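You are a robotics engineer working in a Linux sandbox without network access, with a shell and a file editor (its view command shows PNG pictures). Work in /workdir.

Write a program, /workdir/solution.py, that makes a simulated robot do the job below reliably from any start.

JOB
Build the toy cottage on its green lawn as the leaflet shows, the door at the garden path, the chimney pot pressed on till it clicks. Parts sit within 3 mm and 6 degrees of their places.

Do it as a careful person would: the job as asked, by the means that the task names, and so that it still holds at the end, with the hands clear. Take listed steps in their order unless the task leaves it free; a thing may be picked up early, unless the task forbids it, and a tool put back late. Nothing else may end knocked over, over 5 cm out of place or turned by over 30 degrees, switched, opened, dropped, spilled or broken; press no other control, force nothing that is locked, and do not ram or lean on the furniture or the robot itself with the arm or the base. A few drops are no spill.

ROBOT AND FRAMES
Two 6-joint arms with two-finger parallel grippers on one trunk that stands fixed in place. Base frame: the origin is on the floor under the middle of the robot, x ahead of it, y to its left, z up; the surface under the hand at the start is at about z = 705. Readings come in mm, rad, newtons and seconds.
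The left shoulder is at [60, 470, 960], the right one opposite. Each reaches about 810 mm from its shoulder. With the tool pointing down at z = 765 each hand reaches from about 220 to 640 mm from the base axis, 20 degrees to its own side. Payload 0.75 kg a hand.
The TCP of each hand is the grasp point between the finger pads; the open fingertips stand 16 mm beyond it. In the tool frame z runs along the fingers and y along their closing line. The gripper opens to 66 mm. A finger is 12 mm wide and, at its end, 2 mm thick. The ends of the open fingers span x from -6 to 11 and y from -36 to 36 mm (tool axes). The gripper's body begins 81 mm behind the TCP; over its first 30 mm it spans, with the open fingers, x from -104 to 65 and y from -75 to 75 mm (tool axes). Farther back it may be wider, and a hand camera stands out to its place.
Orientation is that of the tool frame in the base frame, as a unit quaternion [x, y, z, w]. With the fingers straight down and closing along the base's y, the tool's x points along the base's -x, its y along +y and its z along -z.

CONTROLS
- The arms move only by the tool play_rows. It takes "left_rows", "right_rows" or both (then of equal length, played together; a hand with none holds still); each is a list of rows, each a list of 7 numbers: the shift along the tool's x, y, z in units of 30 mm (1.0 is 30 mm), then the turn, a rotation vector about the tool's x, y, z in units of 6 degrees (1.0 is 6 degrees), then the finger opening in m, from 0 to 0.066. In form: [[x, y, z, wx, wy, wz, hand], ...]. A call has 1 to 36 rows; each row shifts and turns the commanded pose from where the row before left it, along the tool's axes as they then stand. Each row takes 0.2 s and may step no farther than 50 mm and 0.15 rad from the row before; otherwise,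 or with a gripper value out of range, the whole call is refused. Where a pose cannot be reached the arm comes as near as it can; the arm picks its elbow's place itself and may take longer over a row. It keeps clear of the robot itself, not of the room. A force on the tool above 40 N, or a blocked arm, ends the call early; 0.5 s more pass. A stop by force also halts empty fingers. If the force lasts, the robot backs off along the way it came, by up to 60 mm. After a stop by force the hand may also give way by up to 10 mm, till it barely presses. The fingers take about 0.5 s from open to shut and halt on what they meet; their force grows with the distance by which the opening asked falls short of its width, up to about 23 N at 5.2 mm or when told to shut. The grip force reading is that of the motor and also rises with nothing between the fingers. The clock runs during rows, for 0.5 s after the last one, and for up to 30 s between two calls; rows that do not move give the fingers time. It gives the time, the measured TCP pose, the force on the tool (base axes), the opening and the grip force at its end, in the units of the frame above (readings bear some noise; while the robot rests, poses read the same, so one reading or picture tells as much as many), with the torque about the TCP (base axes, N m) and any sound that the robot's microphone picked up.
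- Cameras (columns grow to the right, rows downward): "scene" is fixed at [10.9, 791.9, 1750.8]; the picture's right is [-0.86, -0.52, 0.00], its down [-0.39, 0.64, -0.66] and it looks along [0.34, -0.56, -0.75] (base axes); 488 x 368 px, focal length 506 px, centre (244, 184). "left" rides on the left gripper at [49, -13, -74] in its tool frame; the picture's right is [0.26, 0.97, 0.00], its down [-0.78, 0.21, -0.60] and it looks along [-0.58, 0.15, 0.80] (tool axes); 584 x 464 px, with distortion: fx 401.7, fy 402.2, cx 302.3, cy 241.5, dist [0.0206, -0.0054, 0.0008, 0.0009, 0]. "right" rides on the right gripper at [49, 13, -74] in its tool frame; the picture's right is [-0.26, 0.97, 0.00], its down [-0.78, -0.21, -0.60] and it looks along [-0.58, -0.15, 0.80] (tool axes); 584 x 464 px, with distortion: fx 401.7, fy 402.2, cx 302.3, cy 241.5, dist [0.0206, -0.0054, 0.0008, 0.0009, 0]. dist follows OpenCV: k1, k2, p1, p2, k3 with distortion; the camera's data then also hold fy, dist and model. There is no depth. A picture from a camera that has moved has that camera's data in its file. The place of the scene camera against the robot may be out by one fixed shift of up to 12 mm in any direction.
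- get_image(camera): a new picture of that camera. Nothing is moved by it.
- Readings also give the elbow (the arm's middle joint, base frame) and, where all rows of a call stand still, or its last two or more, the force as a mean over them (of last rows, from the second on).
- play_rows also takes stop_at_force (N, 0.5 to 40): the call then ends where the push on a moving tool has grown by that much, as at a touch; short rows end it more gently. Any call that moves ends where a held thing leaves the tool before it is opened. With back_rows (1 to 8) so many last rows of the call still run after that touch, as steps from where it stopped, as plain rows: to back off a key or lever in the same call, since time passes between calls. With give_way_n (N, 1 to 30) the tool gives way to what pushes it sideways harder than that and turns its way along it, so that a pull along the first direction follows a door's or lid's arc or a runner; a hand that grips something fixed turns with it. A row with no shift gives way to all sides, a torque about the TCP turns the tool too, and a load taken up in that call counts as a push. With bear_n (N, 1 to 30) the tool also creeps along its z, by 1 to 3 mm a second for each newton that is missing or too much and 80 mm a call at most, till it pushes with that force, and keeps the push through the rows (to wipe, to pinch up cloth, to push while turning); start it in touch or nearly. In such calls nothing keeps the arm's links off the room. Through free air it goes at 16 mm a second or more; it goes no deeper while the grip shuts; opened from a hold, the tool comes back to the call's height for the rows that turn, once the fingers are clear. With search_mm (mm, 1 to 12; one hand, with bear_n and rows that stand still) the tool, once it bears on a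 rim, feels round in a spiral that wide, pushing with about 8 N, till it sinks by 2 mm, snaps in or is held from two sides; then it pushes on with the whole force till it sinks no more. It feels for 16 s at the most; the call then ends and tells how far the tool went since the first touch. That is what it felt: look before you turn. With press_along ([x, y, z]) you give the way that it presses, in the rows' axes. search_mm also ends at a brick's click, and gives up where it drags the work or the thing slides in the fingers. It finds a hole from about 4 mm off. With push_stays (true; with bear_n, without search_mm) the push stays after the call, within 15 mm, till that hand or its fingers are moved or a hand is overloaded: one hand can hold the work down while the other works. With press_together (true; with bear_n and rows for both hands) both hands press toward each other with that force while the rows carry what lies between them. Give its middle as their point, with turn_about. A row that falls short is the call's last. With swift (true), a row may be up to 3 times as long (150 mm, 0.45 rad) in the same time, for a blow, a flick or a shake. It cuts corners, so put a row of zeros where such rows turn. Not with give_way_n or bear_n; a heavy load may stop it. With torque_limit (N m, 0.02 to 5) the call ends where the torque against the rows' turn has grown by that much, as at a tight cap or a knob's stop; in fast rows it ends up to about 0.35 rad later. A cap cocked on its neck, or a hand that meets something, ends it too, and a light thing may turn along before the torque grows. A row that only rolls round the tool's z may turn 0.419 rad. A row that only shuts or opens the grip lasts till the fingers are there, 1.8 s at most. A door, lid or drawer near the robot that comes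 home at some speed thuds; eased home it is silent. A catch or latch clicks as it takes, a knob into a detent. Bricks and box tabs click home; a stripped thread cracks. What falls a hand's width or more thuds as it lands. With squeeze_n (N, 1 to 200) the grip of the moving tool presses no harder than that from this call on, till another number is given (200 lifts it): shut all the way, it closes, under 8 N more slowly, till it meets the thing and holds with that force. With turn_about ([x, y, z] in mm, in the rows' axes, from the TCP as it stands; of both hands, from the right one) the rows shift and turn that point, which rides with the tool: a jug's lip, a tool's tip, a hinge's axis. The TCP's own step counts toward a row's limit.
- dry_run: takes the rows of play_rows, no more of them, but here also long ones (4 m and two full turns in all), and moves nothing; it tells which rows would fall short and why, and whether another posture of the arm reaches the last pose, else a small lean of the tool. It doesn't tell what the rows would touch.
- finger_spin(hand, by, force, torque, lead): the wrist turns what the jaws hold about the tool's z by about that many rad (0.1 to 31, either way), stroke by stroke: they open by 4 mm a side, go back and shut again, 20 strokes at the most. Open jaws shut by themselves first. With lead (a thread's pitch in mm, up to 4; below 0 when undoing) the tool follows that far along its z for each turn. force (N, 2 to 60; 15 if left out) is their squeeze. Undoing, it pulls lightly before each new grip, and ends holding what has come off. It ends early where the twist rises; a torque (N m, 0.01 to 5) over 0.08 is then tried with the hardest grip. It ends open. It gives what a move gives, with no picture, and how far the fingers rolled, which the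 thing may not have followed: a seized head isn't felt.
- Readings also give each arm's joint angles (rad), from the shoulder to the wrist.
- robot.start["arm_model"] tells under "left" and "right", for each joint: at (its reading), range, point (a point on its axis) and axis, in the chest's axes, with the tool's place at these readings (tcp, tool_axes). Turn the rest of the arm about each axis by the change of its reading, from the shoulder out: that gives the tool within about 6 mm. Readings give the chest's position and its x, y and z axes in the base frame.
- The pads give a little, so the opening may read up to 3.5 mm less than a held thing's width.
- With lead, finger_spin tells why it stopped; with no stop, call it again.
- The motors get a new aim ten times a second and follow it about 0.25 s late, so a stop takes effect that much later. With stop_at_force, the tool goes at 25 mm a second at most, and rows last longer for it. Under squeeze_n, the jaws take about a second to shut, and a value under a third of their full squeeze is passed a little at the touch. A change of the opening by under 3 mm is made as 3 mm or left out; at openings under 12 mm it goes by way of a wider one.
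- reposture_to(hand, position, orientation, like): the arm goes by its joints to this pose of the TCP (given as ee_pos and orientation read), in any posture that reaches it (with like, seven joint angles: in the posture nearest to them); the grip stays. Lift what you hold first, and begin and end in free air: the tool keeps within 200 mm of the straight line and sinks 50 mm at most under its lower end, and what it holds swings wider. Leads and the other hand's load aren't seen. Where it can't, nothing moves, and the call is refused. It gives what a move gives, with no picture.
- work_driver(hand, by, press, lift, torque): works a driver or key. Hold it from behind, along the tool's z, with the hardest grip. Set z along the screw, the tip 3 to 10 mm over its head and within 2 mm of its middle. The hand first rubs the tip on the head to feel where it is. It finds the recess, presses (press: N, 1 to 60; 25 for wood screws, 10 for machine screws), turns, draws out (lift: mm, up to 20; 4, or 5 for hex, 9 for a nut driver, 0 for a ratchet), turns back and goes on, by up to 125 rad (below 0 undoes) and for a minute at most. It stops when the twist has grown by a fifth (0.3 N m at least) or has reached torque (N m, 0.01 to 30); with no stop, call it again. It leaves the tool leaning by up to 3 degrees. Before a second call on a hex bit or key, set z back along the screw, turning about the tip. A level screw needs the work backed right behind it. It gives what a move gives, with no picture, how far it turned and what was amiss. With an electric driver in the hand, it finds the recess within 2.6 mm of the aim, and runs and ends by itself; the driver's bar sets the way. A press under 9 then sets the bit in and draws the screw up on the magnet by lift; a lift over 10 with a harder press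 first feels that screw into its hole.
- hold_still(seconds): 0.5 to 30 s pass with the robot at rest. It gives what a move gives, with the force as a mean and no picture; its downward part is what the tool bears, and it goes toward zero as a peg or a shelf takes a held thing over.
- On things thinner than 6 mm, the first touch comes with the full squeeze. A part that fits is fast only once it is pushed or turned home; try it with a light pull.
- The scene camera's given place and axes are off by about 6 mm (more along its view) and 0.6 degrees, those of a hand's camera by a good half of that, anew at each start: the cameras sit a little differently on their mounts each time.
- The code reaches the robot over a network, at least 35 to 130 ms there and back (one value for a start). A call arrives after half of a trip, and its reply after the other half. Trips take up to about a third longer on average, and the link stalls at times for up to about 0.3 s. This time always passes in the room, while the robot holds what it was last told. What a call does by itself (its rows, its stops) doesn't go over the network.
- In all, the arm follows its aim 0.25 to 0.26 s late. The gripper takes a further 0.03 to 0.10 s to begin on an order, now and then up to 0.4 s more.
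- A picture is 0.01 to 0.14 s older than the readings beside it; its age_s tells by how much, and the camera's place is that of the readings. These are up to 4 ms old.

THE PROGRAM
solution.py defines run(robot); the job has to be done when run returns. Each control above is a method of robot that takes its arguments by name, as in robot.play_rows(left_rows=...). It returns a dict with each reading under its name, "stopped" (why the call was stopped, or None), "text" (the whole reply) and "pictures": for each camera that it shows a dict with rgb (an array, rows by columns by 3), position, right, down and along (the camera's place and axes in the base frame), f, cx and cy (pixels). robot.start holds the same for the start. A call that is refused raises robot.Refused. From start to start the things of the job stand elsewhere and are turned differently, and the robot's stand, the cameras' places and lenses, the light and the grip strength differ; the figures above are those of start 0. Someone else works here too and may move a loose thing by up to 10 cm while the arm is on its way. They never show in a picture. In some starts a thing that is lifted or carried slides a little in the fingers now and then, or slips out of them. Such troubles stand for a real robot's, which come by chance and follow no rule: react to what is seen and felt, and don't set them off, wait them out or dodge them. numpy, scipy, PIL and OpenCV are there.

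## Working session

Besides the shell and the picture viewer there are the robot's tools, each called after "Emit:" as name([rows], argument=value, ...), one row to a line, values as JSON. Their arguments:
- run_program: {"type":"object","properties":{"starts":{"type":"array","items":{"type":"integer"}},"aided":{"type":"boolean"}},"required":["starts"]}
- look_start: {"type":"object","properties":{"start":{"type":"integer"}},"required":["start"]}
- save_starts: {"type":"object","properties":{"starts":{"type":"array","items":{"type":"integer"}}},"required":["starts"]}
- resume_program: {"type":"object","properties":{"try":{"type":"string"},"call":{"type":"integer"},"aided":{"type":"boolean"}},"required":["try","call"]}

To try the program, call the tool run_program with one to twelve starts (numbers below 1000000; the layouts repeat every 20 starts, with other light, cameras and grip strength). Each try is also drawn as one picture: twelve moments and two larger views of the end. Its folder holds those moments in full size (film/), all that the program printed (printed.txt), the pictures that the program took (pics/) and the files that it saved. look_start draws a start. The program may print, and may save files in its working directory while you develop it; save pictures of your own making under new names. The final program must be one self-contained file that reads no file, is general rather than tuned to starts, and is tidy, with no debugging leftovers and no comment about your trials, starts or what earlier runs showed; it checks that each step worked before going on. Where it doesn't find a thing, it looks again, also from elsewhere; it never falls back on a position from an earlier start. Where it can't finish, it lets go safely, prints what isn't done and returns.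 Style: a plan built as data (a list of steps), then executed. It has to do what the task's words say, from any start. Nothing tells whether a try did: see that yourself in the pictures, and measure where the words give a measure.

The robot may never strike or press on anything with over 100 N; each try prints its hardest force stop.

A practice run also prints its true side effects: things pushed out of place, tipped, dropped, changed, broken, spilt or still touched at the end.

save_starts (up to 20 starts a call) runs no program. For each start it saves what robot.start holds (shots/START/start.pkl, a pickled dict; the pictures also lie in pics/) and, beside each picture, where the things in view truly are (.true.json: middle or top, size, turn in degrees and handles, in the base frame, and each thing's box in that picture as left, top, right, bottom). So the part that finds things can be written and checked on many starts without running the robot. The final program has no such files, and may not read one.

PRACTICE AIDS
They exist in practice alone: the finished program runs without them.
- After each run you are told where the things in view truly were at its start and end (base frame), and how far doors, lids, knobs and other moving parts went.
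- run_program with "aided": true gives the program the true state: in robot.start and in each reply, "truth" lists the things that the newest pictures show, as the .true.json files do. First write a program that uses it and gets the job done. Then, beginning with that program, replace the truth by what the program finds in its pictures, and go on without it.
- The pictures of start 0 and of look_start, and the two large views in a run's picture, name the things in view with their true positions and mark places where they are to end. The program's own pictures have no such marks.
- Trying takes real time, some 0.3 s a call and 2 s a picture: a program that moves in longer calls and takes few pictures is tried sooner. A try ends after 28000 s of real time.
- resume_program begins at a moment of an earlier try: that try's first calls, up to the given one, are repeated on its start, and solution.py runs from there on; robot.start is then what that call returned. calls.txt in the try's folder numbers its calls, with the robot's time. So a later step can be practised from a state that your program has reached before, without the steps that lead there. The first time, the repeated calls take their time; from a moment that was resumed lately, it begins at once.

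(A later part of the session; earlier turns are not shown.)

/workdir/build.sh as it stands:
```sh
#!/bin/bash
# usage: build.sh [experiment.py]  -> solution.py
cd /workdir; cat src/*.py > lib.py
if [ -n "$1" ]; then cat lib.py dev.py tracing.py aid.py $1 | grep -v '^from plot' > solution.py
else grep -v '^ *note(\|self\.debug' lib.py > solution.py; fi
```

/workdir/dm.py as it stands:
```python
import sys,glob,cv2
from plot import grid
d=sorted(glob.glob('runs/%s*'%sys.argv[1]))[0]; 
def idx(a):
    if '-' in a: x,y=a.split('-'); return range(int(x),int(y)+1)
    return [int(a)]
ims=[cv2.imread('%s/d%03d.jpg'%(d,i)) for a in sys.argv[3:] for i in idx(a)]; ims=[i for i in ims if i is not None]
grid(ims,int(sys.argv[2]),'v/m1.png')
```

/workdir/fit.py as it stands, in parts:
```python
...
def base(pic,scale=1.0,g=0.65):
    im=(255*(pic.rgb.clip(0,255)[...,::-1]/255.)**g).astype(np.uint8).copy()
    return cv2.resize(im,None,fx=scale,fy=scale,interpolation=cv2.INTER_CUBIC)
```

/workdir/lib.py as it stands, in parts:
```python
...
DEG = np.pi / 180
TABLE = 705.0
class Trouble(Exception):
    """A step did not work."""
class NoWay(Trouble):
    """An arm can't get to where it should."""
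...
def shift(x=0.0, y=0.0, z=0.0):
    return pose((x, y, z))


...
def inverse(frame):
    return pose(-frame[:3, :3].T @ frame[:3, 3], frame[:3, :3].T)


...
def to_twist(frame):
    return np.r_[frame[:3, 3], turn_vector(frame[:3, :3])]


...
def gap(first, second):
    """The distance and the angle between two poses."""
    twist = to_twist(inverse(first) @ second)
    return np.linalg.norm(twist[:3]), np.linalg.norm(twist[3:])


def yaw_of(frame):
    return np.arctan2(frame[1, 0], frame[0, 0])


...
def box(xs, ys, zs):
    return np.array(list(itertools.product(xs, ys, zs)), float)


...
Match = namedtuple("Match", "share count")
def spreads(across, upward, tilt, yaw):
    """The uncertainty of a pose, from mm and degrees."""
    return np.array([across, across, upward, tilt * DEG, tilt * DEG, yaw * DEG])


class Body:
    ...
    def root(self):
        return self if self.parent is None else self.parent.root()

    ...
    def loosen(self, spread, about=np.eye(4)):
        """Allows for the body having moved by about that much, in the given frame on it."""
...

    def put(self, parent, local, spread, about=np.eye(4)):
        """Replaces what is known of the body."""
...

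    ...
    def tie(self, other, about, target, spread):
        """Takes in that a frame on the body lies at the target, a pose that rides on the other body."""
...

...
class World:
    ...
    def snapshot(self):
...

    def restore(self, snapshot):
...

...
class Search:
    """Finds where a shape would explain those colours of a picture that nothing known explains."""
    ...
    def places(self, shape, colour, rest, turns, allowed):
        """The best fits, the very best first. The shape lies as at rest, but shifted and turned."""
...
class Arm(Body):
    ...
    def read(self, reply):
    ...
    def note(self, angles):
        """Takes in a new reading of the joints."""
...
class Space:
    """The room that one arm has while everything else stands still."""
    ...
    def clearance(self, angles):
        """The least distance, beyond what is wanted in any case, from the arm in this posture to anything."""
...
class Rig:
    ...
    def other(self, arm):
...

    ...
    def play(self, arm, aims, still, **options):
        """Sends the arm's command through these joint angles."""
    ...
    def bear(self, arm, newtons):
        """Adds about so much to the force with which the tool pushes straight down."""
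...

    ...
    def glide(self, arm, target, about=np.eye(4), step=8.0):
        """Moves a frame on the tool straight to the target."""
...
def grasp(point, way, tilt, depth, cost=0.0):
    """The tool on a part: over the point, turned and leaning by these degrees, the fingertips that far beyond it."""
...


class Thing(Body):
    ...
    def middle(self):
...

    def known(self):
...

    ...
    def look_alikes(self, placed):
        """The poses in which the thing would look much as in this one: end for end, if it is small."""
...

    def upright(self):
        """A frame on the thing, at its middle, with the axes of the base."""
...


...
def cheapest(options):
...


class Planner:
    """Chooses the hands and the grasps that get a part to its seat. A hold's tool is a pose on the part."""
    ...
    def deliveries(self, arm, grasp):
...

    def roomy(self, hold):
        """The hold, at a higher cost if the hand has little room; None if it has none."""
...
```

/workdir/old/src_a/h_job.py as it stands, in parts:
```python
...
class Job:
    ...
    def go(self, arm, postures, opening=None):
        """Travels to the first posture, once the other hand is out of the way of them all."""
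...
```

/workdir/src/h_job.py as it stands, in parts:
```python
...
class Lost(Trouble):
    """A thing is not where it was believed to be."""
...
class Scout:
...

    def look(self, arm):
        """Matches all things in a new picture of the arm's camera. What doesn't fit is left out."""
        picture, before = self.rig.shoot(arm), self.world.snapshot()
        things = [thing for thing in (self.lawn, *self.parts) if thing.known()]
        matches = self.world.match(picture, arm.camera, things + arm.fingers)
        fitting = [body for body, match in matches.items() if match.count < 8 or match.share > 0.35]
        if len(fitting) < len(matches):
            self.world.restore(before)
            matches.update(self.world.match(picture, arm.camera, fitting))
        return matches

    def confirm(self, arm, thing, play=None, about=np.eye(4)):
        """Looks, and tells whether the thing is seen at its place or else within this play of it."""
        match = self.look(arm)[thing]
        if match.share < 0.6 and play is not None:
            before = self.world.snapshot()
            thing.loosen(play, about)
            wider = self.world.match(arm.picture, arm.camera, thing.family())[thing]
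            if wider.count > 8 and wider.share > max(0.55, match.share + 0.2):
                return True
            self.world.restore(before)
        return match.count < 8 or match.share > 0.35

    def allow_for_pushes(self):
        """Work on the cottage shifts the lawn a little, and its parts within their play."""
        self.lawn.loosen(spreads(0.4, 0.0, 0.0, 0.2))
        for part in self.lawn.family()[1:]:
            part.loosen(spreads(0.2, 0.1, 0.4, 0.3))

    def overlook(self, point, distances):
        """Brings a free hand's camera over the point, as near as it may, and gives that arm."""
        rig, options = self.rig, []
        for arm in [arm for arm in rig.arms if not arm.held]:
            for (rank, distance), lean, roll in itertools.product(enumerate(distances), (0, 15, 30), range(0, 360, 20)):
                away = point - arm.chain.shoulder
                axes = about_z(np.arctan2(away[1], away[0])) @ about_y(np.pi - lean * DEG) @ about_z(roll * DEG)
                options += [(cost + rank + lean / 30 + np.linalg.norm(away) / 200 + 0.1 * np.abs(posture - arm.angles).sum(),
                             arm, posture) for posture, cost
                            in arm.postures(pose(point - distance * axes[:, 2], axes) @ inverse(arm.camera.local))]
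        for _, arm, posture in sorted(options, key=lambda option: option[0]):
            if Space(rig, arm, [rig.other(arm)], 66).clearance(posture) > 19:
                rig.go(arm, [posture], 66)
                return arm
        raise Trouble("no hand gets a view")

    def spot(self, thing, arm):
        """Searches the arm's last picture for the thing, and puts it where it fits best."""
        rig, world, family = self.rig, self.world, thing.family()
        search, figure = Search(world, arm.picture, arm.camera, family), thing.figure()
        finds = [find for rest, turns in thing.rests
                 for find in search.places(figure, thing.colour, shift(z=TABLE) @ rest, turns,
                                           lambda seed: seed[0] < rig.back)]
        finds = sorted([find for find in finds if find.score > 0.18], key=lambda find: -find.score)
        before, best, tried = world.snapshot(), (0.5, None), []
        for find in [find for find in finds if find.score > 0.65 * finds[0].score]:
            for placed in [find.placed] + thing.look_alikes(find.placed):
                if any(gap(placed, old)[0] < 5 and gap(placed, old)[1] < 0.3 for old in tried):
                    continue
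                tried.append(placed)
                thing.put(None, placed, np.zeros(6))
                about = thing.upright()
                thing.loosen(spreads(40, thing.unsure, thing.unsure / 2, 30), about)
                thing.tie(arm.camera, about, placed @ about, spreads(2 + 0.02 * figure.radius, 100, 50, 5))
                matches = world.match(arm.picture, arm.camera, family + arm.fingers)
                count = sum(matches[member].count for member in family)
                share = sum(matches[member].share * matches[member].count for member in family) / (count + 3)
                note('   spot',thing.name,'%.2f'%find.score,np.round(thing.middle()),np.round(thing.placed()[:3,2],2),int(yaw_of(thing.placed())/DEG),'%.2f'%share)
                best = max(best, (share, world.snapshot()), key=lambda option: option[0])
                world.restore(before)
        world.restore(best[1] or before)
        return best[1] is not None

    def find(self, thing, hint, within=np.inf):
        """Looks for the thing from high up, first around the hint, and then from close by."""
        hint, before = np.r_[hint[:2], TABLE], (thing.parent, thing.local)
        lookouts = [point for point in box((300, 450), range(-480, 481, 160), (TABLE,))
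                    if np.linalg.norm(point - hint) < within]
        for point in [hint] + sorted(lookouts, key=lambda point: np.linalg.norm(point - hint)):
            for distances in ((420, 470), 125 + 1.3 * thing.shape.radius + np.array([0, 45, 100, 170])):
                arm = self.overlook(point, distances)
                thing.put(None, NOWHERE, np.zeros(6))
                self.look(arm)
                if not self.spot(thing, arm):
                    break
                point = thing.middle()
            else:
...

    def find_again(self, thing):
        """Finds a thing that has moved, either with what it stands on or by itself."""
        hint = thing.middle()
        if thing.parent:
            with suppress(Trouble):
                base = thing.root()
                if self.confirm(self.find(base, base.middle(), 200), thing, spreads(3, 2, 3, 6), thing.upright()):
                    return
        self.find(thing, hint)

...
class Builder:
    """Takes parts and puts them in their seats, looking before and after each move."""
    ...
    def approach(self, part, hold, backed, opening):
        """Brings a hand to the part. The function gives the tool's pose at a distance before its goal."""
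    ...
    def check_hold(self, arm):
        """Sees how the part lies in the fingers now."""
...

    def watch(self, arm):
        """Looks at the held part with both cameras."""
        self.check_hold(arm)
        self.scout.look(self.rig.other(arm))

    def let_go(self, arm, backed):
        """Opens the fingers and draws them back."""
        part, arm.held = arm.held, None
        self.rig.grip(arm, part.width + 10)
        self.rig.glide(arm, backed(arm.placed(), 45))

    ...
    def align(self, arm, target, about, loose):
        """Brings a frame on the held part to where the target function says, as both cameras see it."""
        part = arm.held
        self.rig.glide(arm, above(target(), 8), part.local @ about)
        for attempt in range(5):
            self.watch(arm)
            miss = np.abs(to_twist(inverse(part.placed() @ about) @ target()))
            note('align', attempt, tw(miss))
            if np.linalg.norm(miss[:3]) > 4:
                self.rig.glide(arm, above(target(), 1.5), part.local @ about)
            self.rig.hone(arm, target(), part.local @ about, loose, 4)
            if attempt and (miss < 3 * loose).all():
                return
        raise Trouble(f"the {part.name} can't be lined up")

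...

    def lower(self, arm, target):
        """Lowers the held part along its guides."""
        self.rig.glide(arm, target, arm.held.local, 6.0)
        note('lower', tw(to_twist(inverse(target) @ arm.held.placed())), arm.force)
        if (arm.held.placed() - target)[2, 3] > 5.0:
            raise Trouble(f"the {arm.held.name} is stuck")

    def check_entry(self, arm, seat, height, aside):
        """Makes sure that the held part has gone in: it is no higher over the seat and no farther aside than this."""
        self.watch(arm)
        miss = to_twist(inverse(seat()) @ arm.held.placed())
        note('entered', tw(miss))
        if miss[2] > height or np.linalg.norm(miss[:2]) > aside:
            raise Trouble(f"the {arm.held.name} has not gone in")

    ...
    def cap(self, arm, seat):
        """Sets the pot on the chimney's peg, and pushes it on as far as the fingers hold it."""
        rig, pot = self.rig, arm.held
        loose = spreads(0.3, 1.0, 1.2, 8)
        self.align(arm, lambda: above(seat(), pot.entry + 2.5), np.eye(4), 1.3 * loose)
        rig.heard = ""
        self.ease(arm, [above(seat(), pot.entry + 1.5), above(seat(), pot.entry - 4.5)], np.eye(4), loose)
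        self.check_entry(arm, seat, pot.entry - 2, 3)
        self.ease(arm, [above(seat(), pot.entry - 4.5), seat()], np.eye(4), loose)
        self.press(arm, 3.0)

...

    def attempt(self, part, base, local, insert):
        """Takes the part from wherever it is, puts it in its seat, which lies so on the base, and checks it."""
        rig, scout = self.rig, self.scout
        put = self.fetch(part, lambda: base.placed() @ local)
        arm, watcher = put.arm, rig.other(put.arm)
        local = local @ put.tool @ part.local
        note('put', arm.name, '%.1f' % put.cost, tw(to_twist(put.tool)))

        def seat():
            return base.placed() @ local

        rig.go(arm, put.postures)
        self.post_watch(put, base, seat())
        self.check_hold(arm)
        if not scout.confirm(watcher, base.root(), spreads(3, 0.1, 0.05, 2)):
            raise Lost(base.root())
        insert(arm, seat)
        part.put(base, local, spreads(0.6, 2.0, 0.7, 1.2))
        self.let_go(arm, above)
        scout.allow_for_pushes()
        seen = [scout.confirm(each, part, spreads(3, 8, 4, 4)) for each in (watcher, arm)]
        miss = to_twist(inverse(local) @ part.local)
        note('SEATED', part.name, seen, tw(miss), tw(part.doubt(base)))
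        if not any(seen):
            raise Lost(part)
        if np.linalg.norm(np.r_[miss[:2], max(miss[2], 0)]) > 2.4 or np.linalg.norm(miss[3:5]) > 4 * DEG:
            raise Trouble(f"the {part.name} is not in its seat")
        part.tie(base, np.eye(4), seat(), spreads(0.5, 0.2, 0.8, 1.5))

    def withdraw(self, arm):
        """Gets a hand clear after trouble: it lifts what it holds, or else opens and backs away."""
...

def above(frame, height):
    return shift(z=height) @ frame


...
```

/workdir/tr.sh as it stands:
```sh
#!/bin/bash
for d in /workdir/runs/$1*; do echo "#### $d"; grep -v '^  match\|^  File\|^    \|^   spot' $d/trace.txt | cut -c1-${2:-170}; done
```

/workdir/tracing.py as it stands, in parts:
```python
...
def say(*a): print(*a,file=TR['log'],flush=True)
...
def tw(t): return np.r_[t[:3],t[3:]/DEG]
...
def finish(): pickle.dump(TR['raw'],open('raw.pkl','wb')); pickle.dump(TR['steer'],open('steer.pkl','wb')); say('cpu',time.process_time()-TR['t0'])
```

```bash
cd /workdir && sed -n '/===== set the pot/,/align 0/p' runs/025_start41/trace.txt | cut -c1-170 | sed 's/ finger.*//'; ./tr.sh 025_start45 | grep -B10 -A16 TROUBLE; grep -h 'by rows' runs/025*/trace.txt
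```

```text
===== set the pot on the chimney
pickup right 0.9 [-11.56   0.     9.77 137.89  -0.   115.7 ]
  match d172 call 403 right pot 0.98/48
  match d173 call 405 right pot 0.95/59
gripped 16.8 [ 1.54 -0.85 -0.13  0.13  0.41 -0.17]
  match d174 call 410 right pot 0.77/60
put right 0.7 [-11.09   3.13   9.49 127.99 -16.36 110.61]
vantage [ 0.49  0.27  1.82  0.71  1.11 -1.58]
  match d175 call 415 right roof 0.99/45 pot 0.82/60
  match d176 call 416 left lawn 0.10/9 roof 0.94/138 pot 0.65/28
  match d177 call 416 left roof 0.94/138 pot 0.65/28
  match d178 call 416 left lawn 0.15/9 roof 0.94/138
TROUBLE the lawn is not where it was
  match d179 call 421 left pot 0.96/24
  match d180 call 424 left pot 1.00/27
  match d181 call 424 left lawn 0.94/48 roof 0.99/130
   spot lawn 0.59 [353.  85. 716.] [-0.  0.  1.] -83 0.96
  match d182 call 424 left lawn 0.91/31 roof 0.99/130
   spot lawn 0.56 [355.  85. 716.] [0. 0. 1.] 96 0.96
  REFUSED reposture_to it found no way there; nothing moved right [ 345. -397. 1016.] [ 0.26 -0.24  0.    1.98 -0.01  1.35  0.2 ]
  REFUSED reposture_to it found no way there; nothing moved right [ 508. -184.  980.] [ 0.6   0.18  0.    1.86 -0.37  0.27 -1.26]
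  match d183 call 429 left
  match d184 call 431 left
  match d185 call 431 left lawn 0.99/63 roof 0.99/95
   spot lawn 0.56 [354.  85. 716.] [-0.  0.  1.] -83 0.97
  match d186 call 431 left lawn 0.91/35 roof 0.99/96
   spot lawn 0.53 [357.  86. 716.] [0. 0. 1.] 96 0.94
  match d187 call 433 left
  match d188 call 435 left
  match d189 call 435 left lawn 0.97/30 roof 1.00/98
   spot lawn 0.53 [354.  85. 716.] [ 0. -0.  1.] -83 0.97
  match d190 call 435 left lawn 0.43/61 roof 1.00/98
   spot lawn 0.48 [357.  86. 716.] [0. 0. 1.] 96 0.77
  match d191 call 435 left lawn 0.37/35 roof 0.42/83
   spot lawn 0.36 [340. 102. 716.] [-0.  0.  1.] 5 0.39
  match d192 call 435 left lawn 0.24/54 roof 0.42/84
   spot lawn 0.35 [339. 103. 716.] [-0. -0.  1.] -174 0.34
  match d193 call 435 left lawn 0.16/52 roof 0.31/83
   spot lawn 0.34 [342.  96. 716.] [-0.  0.  1.] -169 0.24
  match d194 call 437 left
  match d195 call 439 left
  match d196 call 439 left lawn 1.00/19 roof 1.00/116
   spot lawn 0.66 [353.  85. 716.] [-0.  0.  1.] -83 0.98
  match d197 call 439 left lawn 0.33/54 roof 1.00/116
   spot lawn 0.61 [356.  86. 716.] [0. 0. 1.] 96 0.77
  match d198 call 441 left
  match d199 call 443 left
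  match d200 call 443 left lawn 0.96/29 post 1.00/9 post 0.60/9 white panel 0.82/10 roof 0.97/30
   spot lawn 0.23 [356.  85. 716.] [-0.  0.  1.] -84 0.88
  match d201 call 443 left lawn 0.69/27 post 1.00/5 post 0.60/9 white panel 0.82/10 roof 0.97/30
   spot lawn 0.23 [357.  86. 716.] [0. 0. 1.] 95 0.79
  match d202 call 445 left
  match d203 call 448 left
  match d204 call 450 left
  match d205 call 450 left lawn 0.95/31 post 0.89/8 post 0.83/6 white panel 1.00/8 roof 1.00/37
   spot lawn 0.22 [353.  83. 716.] [0. 0. 1.] -83 0.93
  match d206 call 450 left lawn 0.56/44 post 0.89/8 post 0.83/6 white panel 1.00/8 roof 1.00/37
   spot lawn 0.20 [355.  85. 716.] [0. 0. 1.] 95 0.77
  match d207 call 452 left
  match d208 call 454 left
  match d209 call 456 left
  match d210 call 458 left
  match d211 call 460 left
  match d212 call 463 left
TROUBLE no hand gets a view
put right 0.8 [-11.69   3.26  10.08 128.86 -16.28 109.46]
  REFUSED reposture_to it found no way there; nothing moved right [336.  81. 932.] [ 0.95  0.62  0.    1.73 -0.75 -0.8  -2.72]
  REFUSED reposture_to it found no way there; nothing moved right [336.  81. 932.] [ 0.95  0.62  0.    1.73 -0.75 -0.8  -2.72]
vantage [ 0.85  0.09  1.86  0.21  0.96 -0.1 ]
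  match d213 call 471 right roof 0.96/45 pot 0.79/60
  match d214 call 472 left lawn 1.00/30 roof 0.99/155 pot 1.00/35
  match d215 call 474 right roof 0.98/40 pot 0.77/60
  match d216 call 475 left lawn 1.00/30 roof 0.97/136 pot 0.97/34
align 0 [0.05 0.65 8.16 0.2  0.14 0.16]
align 1 [0.66 1.16 2.22 0.07 0.17 0.17]
ease [ 0.93 -0.44 -1.19  0.02 -0.26 -0.04] [ 1.3 -4.   3.4]
ease [-0.19  0.74  1.15 -0.03 -0.2  -0.26] [  9.1 -19.9  -2. ]
ease [ 0.61 -0.64 -0.93  0.11  0.31  0.19] [-8.1 13.5 -0.1]
ease [ 0.19 -0.78 -0.47  0.44  0.54  0.  ] [-9.5 16.6 -0.3]
entered [ 0.82  1.2  72.57  0.45  0.39 -0.15]
lower [-0.83 -0.83 -1.23 -0.08  0.12  0.09] [-2.1  3.2  3.7]
lower [ 1.37 -0.64 -2.08 -0.09 -0.21  0.23] [ 1.1 -3.3  4.7]
lower [ 1.18 -0.59 -1.46 -0.03 -0.13 -0.07] [ 0.9 -1.   3.8]
lower [ 0.44  0.56  6.85  0.06  0.03 -0.15] [-6.5 14.1 10.7]
TROUBLE the white panel is stuck
put left 0.0 [   5.81   -0.11   73.5    -0.29 -172.34   -0.09]
vantage [-0.48  0.64  1.38 -0.6   1.4   1.86]
align 0 [0.49 1.48 6.87 0.29 0.13 0.13]
align 1 [0.18 0.8  0.23 0.01 0.22 0.13]
ease [ 0.78 -1.85 -1.75 -0.52 -0.25 -0.29] [-8.4 16.5 -0.9]
ease [-1.74  0.89  1.02 -0.13  0.   -0.24] [  8.9 -20.4  -1.9]
ease [-0.23 -0.08 -1.31  0.48  0.6  -0.07] [-9.3 18.6 -0.7]
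ease [ 0.21 -1.13 -0.79  0.04  0.45  0.07] [-9.2 18.8 -2.2]
entered [ 0.95  1.04 71.84  0.13  0.38  0.31]
lower [ 0.77  0.16 -0.38  0.11  0.02 -0.12] [ 1.  -2.3  5.2]
lower [-0.87 -0.49 -0.76  0.09  0.03  0.32] [ 1.5 -3.1  4.7]
lower [-0.5   0.04 -0.71  0.02  0.1   0.04] [ 2.7 -2.7  5.5]
lower [-0.21  0.07  1.3  -0.02  0.01  0.14] [-2.9  6.4  6.1]
SEATED white panel [np.True_, np.True_] [-0.2   0.75 -0.1  -0.41 -0.31 -0.04] [0.51 0.21 0.34 0.18 0.45 0.31]
===== slide in the other side wall
pickup left 0.2 [  4.2   0.   76.    0.  180.    0. ]
by rows [ 0.06  0.32  2.28  0.21  0.16 -2.07] [-0.16  0.45  2.11  0.41 -0.24 -1.54]
by rows, missed [ 0.   -0.    0.    0.03  0.   -0.03]
by rows [-0.51  0.62  1.72  0.17  0.12  1.88] [-0.61  0.67  1.64  0.46 -0.27  2.27]
by rows, missed [-0.    0.    0.   -0.01  0.    0.01]
```

```bash
cd /workdir && python3 dm.py 025_start33 3 169 171 176 188 195 197
```

```text
(no output)
```

View /workdir/v/m1.png

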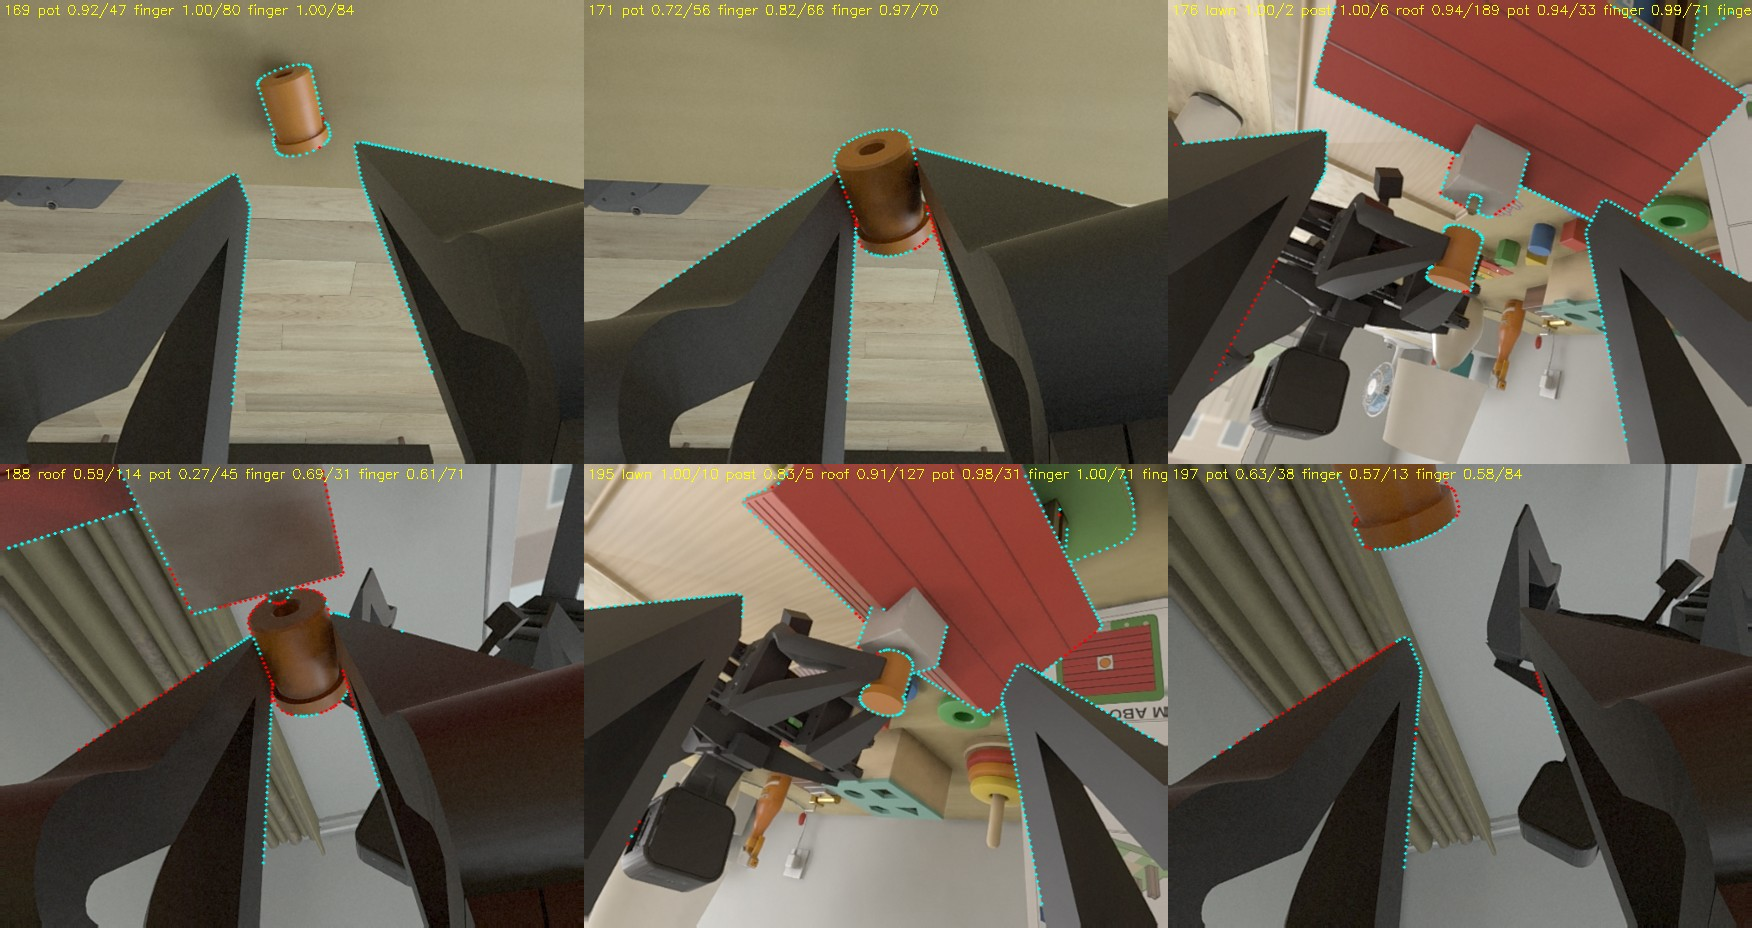

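```bash
cd /workdir && python3 - <<'E'
p='src/h_job.py'; s=open(p).read()
def sub(a,b,new):
    global s
    i=s.index(a); j=s.index(b,i); s=s[:i]+new+s[j:]
sub("    def confirm(","    def allow_for_pushes",'''    def confirm(self, arm, thing, play=None, about=np.eye(4)):
        """Looks, and tells whether the thing may be at its place or else is seen within this play of it."""
        family = thing.family()
        match = overall(self.look(arm), family)
        if match.share < 0.6 and play is not None:
            before = self.world.snapshot()
            thing.loosen(play, about)
            wider = overall(self.world.match(arm.picture, arm.camera, family), family)
            if wider.count > 8 and wider.share > max(0.55, match.share + 0.2):
                return True
            self.world.restore(before)
        return match.count < (8 if thing in self.parts else 25) or match.share > 0.35

''')
sub("        for _, arm, posture in sorted(options","    def spot(",'''        free = (option for option in sorted(options, key=lambda option: option[0])
                if Space(rig, option[1], [rig.other(option[1])], 66).clearance(option[2]) > 19)
        for _, arm, posture in itertools.islice(free, 3):
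            with suppress(NoWay):
                rig.go(arm, [posture], 66)
                return arm
        raise NoWay("no hand gets a view")

''')
sub("    def spot(","    def find_again(",'''    def spot(self, thing, arm):
        """Searches a new picture for the thing, and puts it where it fits best. Tells whether it has."""
        rig, world, family = self.rig, self.world, thing.family()
        self.look(arm, family)
        search, figure = Search(world, arm.picture, arm.camera, family), thing.figure()
        finds = [find for rest, turns in thing.rests
                 for find in search.places(figure, thing.colour, shift(z=TABLE) @ rest, turns,
                                           lambda seed: seed[0] < rig.back)]
        finds = sorted([find for find in finds if find.score > 0.18], key=lambda find: -find.score)
        before, best, tried = world.snapshot(), (1.5, None), []
        for find in [find for find in finds if find.score > 0.65 * finds[0].score]:
            for placed in [find.placed] + thing.look_alikes(find.placed):
                if any(gap(placed, old)[0] < 5 and gap(placed, old)[1] < 0.3 for old in tried):
                    continue
                tried.append(placed)
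                thing.put(None, placed, np.zeros(6))
                about = thing.upright()
                thing.loosen(spreads(40, thing.unsure, thing.unsure / 2, 30), about)
                thing.tie(arm.camera, about, placed @ about, spreads(2 + 0.02 * figure.radius, 100, 50, 5))
                match = overall(world.match(arm.picture, arm.camera, family + arm.fingers), family)
                note('   spot',thing.name,'%.2f'%find.score,np.round(thing.middle()),np.round(thing.placed()[:3,2],2),int(yaw_of(thing.placed())/DEG),'%.2f/%d'%match)
                best = max(best, (match.count * (match.share - 0.5), world.snapshot()), key=lambda option: option[0])
                world.restore(before)
        world.restore(best[1] or before)
        return best[1] is not None

    def find(self, thing, hint, within=np.inf):
        """Looks for the thing from high up, first around the hint, and then from close by."""
        hint, before = np.r_[hint[:2], TABLE], (thing.parent, thing.local)
        lookouts = [point for point in box((300, 450), range(-480, 481, 160), (TABLE,))
                    if np.linalg.norm(point - hint) < within]
        for point in [hint] + sorted(lookouts, key=lambda point: np.linalg.norm(point - hint)):
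            with suppress(NoWay):
                if not self.spot(thing, self.overlook(point, (420, 470))):
                    continue
                arm = self.overlook(thing.middle(), 125 + 1.3 * thing.shape.radius + np.array([0, 45, 100, 170]))
                if self.spot(thing, arm) or self.confirm(arm, thing):
                    if thing is self.rack:
                        self.rig.back = thing.middle()[0] + 150
                    return arm
            thing.put(*before, spreads(2, 1, 1, 2))
        raise Trouble(f"the {thing.name} is nowhere to be seen")

''')
s=s.replace('''    def look(self, arm):
        """Matches all things in a new picture of the arm's camera. What doesn't fit is left out."""''','''    def look(self, arm, without=()):
        """Matches the things in a new picture of the arm's camera. What doesn't fit is left out."""''')
s=s.replace("if thing.known()]\n        matches = self.world.match(picture, arm.camera, things + arm.fingers)","if thing.known() and thing not in without]\n        matches = self.world.match(picture, arm.camera, things + arm.fingers, without)")
s=s.replace("matches.update(self.world.match(picture, arm.camera, fitting))","matches.update(self.world.match(picture, arm.camera, fitting, without))")
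sub("    def watch(","    def let_go(",'''    def watch(self, arm):
        """Looks at the held part and the cottage with both cameras."""
        self.check_hold(arm)
        if not self.scout.confirm(self.rig.other(arm), self.scout.lawn, spreads(3, 0.1, 0.05, 2)):
            raise Lost(self.scout.lawn)

''')
s=s.replace('''        self.check_hold(arm)
        if not scout.confirm(watcher, base.root(), spreads(3, 0.1, 0.05, 2)):
            raise Lost(base.root())
''','''        self.watch(arm)
''')
sub("    def lower(","    def check_entry(",'''    def lower(self, arm, target):
        """Lowers the held part along its guides."""
        for _ in range(2):
            self.rig.glide(arm, target, arm.held.local, 6.0)
            note('lower', tw(to_twist(inverse(target) @ arm.held.placed())), arm.force)
            if (arm.held.placed() - target)[2, 3] < 5.0:
                return
        raise Trouble(f"the {arm.held.name} is stuck")

''')
sub("        self.press(arm, 3.0)","    def attempt(",'''        self.press(arm, 2.0)

    def press(self, arm, give):
        """Pushes down ever harder, till the pot clicks or the tool has sunk by so much, and then eases off."""
        rig, eased, height = self.rig, arm.aim, arm.placed()[2, 3]
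        for _ in range(20):
            if "snap" in rig.heard or arm.force[2] > 33 or arm.placed()[2, 3] < height - give:
                break
            rig.bear(arm, 3)
            note('bear', arm.placed()[2, 3] - height, arm.force, rig.heard)
        rig.play(arm, [eased], 1)

    def press_home(self):
        """Presses the pot on with shut fingertips, unless it has clicked already."""
        rig, pot = self.rig, self.scout.pot
        touches = [grasp((0, 0, pot.shape.high[2] + 1.5 + abs(tilt) / 12), 0, tilt, 0) for tilt in range(-48, 49, 12)]
        for _ in range(3):
            if "snap" in rig.heard:
                return
            with suppress(Trouble):
                planner = Planner(rig, pot, pot.placed())
                hold = cheapest(planner.roomy(hold) for arm in rig.arms for touch in touches
                                for hold in planner.deliveries(arm, touch))
                if hold:
                    self.approach(pot, hold, above, 0)
                    self.press(hold.arm, 8.0)
            for arm in rig.arms:
                self.withdraw(arm)
        if "snap" not in rig.heard:
            raise Trouble("the pot has not clicked")

''')
s=s.replace('''def above(frame, height):''','''def overall(matches, bodies):
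    """How well these bodies fit, taken together."""
    count = sum(matches[body].count for body in bodies if body in matches)
    return Match(sum(np.prod(matches[body]) for body in bodies if body in matches) / max(count, 1e-6), count)


def above(frame, height):''')
open(p,'w').write(s)
E
cat > ex12.py <<'E'
_run=run
_press=Builder.press
def press(self,arm,give):
    if give>5: _press(self,arm,give)
Builder.press=press
def run(robot):
  try: _run(robot)
  except Exception:
    import traceback; say(traceback.format_exc()); print('CRASH')
  finally: finish()
E
./build.sh ex12.py
```

```text
(no output)
```

Emit:
run_program(starts=[33,53,42,44])

```text
start 33: the program ran to its end; ended at 666 s after 593 calls; force stops 0; side effects: none; picture: runs/026_start33/film.png
truly, at the start (base frame, mm): cottage lawn middle [444.0, -18.0, 716.0], turned 2.0 degrees; grooved corner post middle [360.0, 148.0, 760.0], turned -91.0 degrees; grooved corner post middle [412.0, 147.0, 760.0], turned -91.0 degrees; grooved corner post middle [464.0, 146.0, 760.0], turned -91.0 degrees; grooved corner post middle [516.0, 145.0, 760.0], turned -91.0 degrees; cottage blue window panel middle [468.0, 286.0, 748.0], turned -91.0 degrees; cottage short side panel middle [360.0, 288.0, 748.0], turned -91.0 degrees; cottage short side panel middle [522.0, 285.0, 748.0], turned -91.0 degrees; cottage yellow door panel middle [414.0, 287.0, 748.0], turned -91.0 degrees; cottage roof middle [384.0, -239.0, 752.0], turned 104.0 degrees; chimney pot middle [378.0, -483.0, 714.0], turned 116.0 degrees; wooden play tray middle [440.0, 242.0, 716.0], turned -91.0 degrees; wooden play tray middle [424.0, -279.0, 712.0], turned -91.0 degrees; blue stacking ring middle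 [635.0, -220.0, 714.0], turned -90.0 degrees; left birch drawer middle [431.0, -6.0, 591.0], slid to 0.0 (shut 0.0, open 304.0); leaflet middle [722.0, 146.0, 838.0], turned -98.0 degrees
truly, at the end (base frame, mm): cottage lawn middle [444.0, -19.0, 716.0], turned 2.0 degrees; grooved corner post middle [500.0, -57.0, 760.0], turned -88.0 degrees; grooved corner post middle [390.0, -60.0, 760.0], turned 1.0 degrees; grooved corner post middle [388.0, 20.0, 760.0], turned -88.0 degrees; grooved corner post middle [498.0, 23.0, 760.0], turned -89.0 degrees; cottage blue window panel middle [444.0, 22.0, 765.0], turned -179.0 degrees; cottage short side panel middle [499.0, -16.0, 765.0], turned 92.0 degrees; cottage short side panel middle [389.0, -19.0, 765.0], turned -88.0 degrees; cottage yellow door panel middle [458.0, 87.0, 743.0], turned 179.0 degrees; cottage roof middle [384.0, -239.0, 752.0], turned 104.0 degrees; chimney pot middle [378.0, -483.0, 714.0], turned 116.0 degrees; wooden play tray middle [424.0, -279.0, 712.0], turned -91.0 degrees; wooden play tray middle [438.0, 241.0, 716.0], turned -91.0 degrees; middle birch drawer middle [431.0, -428.0, 591.0], slid to 0.0 (shut 0.0, open 304.0); green hexagon block middle [658.0, -449.0, 724.0], turned -39.0 degrees; blue cylinder block middle [658.0, -343.0, 724.0], turned -73.0 degrees
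truly, parts that move: left birch drawer slides from 0 (shut) to 304 (open) mm: 0 at the start, 0 to 0 on the way, 0 at the end; middle birch drawer slides from 0 (shut) to 304 (open) mm: 0 at the start, 0 to 0 on the way, 0 at the end; top grey drawer slides from 0 (shut) to 296 (open) mm: 0 at the start, 0 to 0 on the way, 0 at the end
yellow panel: the yellow panel is stuck
yellow panel: the yellow panel is stuck
yellow panel: the yellow panel is stuck
yellow panel: the yellow panel is stuck
yellow panel: the yellow panel is stuck
yellow panel: the yellow panel is stuck
yellow panel: the yellow panel is stuck
Gave up: the yellow panel is stuck.
Not done: slide in the door at the path; set the roof on; find the chimney pot; set the pot on the chimney; press the pot on till it clicks; check the cottage

start 53: the program ran to its end; ended at 834 s after 777 calls; force stops 2, the hardest at 43 N; side effects: none; picture: runs/026_start53/film.png
truly, at the start (base frame, mm): cottage lawn middle [444.0, -18.0, 716.0], turned 2.0 degrees; grooved corner post middle [360.0, 148.0, 760.0], turned -91.0 degrees; grooved corner post middle [412.0, 147.0, 760.0], turned -91.0 degrees; grooved corner post middle [464.0, 146.0, 760.0], turned -91.0 degrees; grooved corner post middle [516.0, 145.0, 760.0], turned -91.0 degrees; cottage blue window panel middle [468.0, 286.0, 748.0], turned -91.0 degrees; cottage short side panel middle [360.0, 288.0, 748.0], turned -91.0 degrees; cottage short side panel middle [522.0, 285.0, 748.0], turned -91.0 degrees; cottage yellow door panel middle [414.0, 287.0, 748.0], turned -91.0 degrees; cottage roof middle [384.0, -239.0, 752.0], turned 104.0 degrees; wooden play tray middle [440.0, 242.0, 716.0], turned -91.0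 degrees; wooden play tray middle [424.0, -279.0, 712.0], turned -91.0 degrees; leaflet middle [722.0, 146.0, 838.0], turned -98.0 degrees; blue stacking ring middle [635.0, -220.0, 714.0], turned -90.0 degrees; left birch drawer middle [431.0, -6.0, 591.0], slid to 0.0 (shut 0.0, open 304.0); red cube block middle [680.0, -290.0, 721.0], turned -90.0 degrees
truly, at the end (base frame, mm): cottage lawn middle [444.0, -19.0, 716.0], turned 2.0 degrees; cottage roof middle [444.0, -19.0, 843.0], turned -178.0 degrees; chimney pot middle [444.0, -19.0, 888.0], turned -149.0 degrees; wooden play tray middle [424.0, -279.0, 712.0], turned -91.0 degrees; wooden play tray middle [440.0, 242.0, 716.0], turned -91.0 degrees; middle birch drawer middle [431.0, -428.0, 591.0], slid to 0.0 (shut 0.0, open 304.0); green hexagon block middle [658.0, -449.0, 724.0], turned -39.0 degrees; blue cylinder block middle [658.0, -343.0, 724.0], turned -73.0 degrees
truly, parts that move: left birch drawer slides from 0 (shut) to 304 (open) mm: 0 at the start, 0 to 0 on the way, 0 at the end; middle birch drawer slides from 0 (shut) to 304 (open) mm: 0 at the start, 0 to 0 on the way, 0 at the end; top grey drawer slides from 0 (shut) to 296 (open) mm: 0 at the start, 0 to 0 on the way, 0 at the end
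yellow panel: the yellow panel is stuck
yellow panel: the yellow panel is stuck
yellow panel: the yellow panel is stuck
yellow panel: the yellow panel is caught
yellow panel: the yellow panel is stuck
yellow panel: the yellow panel is caught
roof: the roof is caught
The cottage is built.

start 42: the program ran to its end; ended at 630 s after 546 calls; force stops 2, the hardest at 40 N; side effects: none; picture: runs/026_start42/film.png
truly, at the start (base frame, mm): cottage lawn middle [418.0, 55.0, 716.0], turned -87.0 degrees; grooved corner post middle [306.0, 228.0, 760.0], turned -90.0 degrees; grooved corner post middle [358.0, 228.0, 760.0], turned -90.0 degrees; grooved corner post middle [410.0, 228.0, 760.0], turned -90.0 degrees; grooved corner post middle [462.0, 228.0, 760.0], turned -90.0 degrees; cottage blue window panel middle [411.0, 368.0, 748.0], turned -90.0 degrees; cottage short side panel middle [303.0, 368.0, 748.0], turned -90.0 degrees; cottage short side panel middle [465.0, 368.0, 748.0], turned -90.0 degrees; cottage yellow door panel middle [357.0, 368.0, 748.0], turned -90.0 degrees; cottage roof middle [419.0, -165.0, 752.0], turned -176.0 degrees; chimney pot middle [372.0, -450.0, 714.0], turned 171.0 degrees; wooden play tray middle [384.0, 323.0, 716.0], turned -90.0 degrees; leaflet middle [649.0, 187.0, 838.0], turned -95.0 degrees; wooden play tray middle [379.0, -239.0, 712.0], turned -87.0 degrees; blue stacking ring middle [585.0, -170.0, 714.0], turned -90.0 degrees; left birch drawer middle [381.0, 44.0, 591.0], slid to 0.0 (shut 0.0, open 304.0)
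truly, at the end (base frame, mm): cottage lawn middle [418.0, 56.0, 716.0], turned -87.0 degrees; cottage roof middle [417.0, 55.0, 843.0], turned -87.0 degrees; chimney pot middle [417.0, 55.0, 889.0], turned -64.0 degrees; wooden play tray middle [383.0, 323.0, 716.0], turned -90.0 degrees; wooden play tray middle [379.0, -239.0, 712.0], turned -87.0 degrees; green hexagon block middle [608.0, -399.0, 724.0], turned -39.0 degrees; glockenspiel mallet middle [512.0, -570.0, 713.0], turned -90.0 degrees; blue cylinder block middle [608.0, -293.0, 724.0], turned -73.0 degrees; yellow triangle block middle [635.0, -343.0, 724.0], turned -56.0 degrees; toy glockenspiel middle [600.0, -570.0, 718.0], turned -90.0 degrees; middle birch drawer middle [381.0, -378.0, 591.0], slid to 0.0 (shut 0.0, open 304.0); leaflet middle [649.0, 187.0, 838.0], turned -95.0 degrees; red cube block middle [630.0, -240.0, 721.0], turned -90.0 degrees; blue stacking ring middle [585.0, -170.0, 714.0], turned -90.0 degrees
truly, parts that move: left birch drawer slides from 0 (shut) to 304 (open) mm: 0 at the start, 0 to 0 on the way, 0 at the end; top grey drawer slides from 0 (shut) to 296 (open) mm: 0 at the start, 0 to 0 on the way, 0 at the end; middle birch drawer slides from 0 (shut) to 304 (open) mm: 0 at the start, 0 to 0 on the way, 0 at the end
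Gave up: the pot has not clicked.
Not done: press the pot on till it clicks; check the cottage

start 44: the program ran to its end; ended at 562 s after 494 calls; force stops 0; side effects: none; picture: runs/026_start44/film.png
truly, at the start (base frame, mm): cottage lawn middle [346.0, -18.0, 716.0], turned 109.0 degrees; grooved corner post middle [297.0, 200.0, 760.0], turned -95.0 degrees; grooved corner post middle [349.0, 196.0, 760.0], turned -95.0 degrees; grooved corner post middle [401.0, 192.0, 760.0], turned -95.0 degrees; grooved corner post middle [452.0, 188.0, 760.0], turned -95.0 degrees; cottage blue window panel middle [413.0, 331.0, 748.0], turned -95.0 degrees; cottage short side panel middle [305.0, 340.0, 748.0], turned -95.0 degrees; cottage short side panel middle [467.0, 327.0, 748.0], turned -95.0 degrees; cottage yellow door panel middle [359.0, 336.0, 748.0], turned -95.0 degrees; cottage roof middle [415.0, -283.0, 752.0], turned -79.0 degrees; chimney pot middle [298.0, -302.0, 720.0], turned -56.0 degrees; wooden play tray middle [382.0, 289.0, 716.0], turned -95.0 degrees; leaflet middle [693.0, 143.0, 838.0], turned -86.0 degrees; wooden play tray middle [394.0, -307.0, 712.0], turned -93.0 degrees; left birch drawer middle [381.0, -6.0, 591.0], slid to 0.0 (shut 0.0, open 304.0)
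truly, at the end (base frame, mm): cottage lawn middle [346.0, -18.0, 716.0], turned 109.0 degrees; cottage roof middle [345.0, -19.0, 843.0], turned -71.0 degrees; chimney pot middle [345.0, -19.0, 888.0], turned -27.0 degrees; wooden play tray middle [393.0, -307.0, 712.0], turned -93.0 degrees; wooden play tray middle [382.0, 289.0, 716.0], turned -95.0 degrees; green hexagon block middle [608.0, -449.0, 724.0], turned -39.0 degrees; blue cylinder block middle [608.0, -343.0, 724.0], turned -73.0 degrees; yellow triangle block middle [635.0, -393.0, 724.0], turned -56.0 degrees; middle birch drawer middle [381.0, -428.0, 591.0], slid to 0.0 (shut 0.0, open 304.0); red cube block middle [630.0, -290.0, 721.0], turned -90.0 degrees; blue stacking ring middle [585.0, -220.0, 714.0], turned -90.0 degrees; glockenspiel mallet middle [512.0, -620.0, 713.0], turned -90.0 degrees; toy glockenspiel middle [600.0, -620.0, 718.0], turned -90.0 degrees; top grey drawer middle [374.0, 436.0, 567.0], slid to 0.0 (shut 0.0, open 296.0)
truly, parts that move: left birch drawer slides from 0 (shut) to 304 (open) mm: 0 at the start, 0 to 0 on the way, 0 at the end; top grey drawer slides from 0 (shut) to 296 (open) mm: 0 at the start, 0 to 0 on the way, 0 at the end; middle birch drawer slides from 0 (shut) to 304 (open) mm: 0 at the start, 0 to 0 on the way, 0 at the end
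The cottage is built.
```

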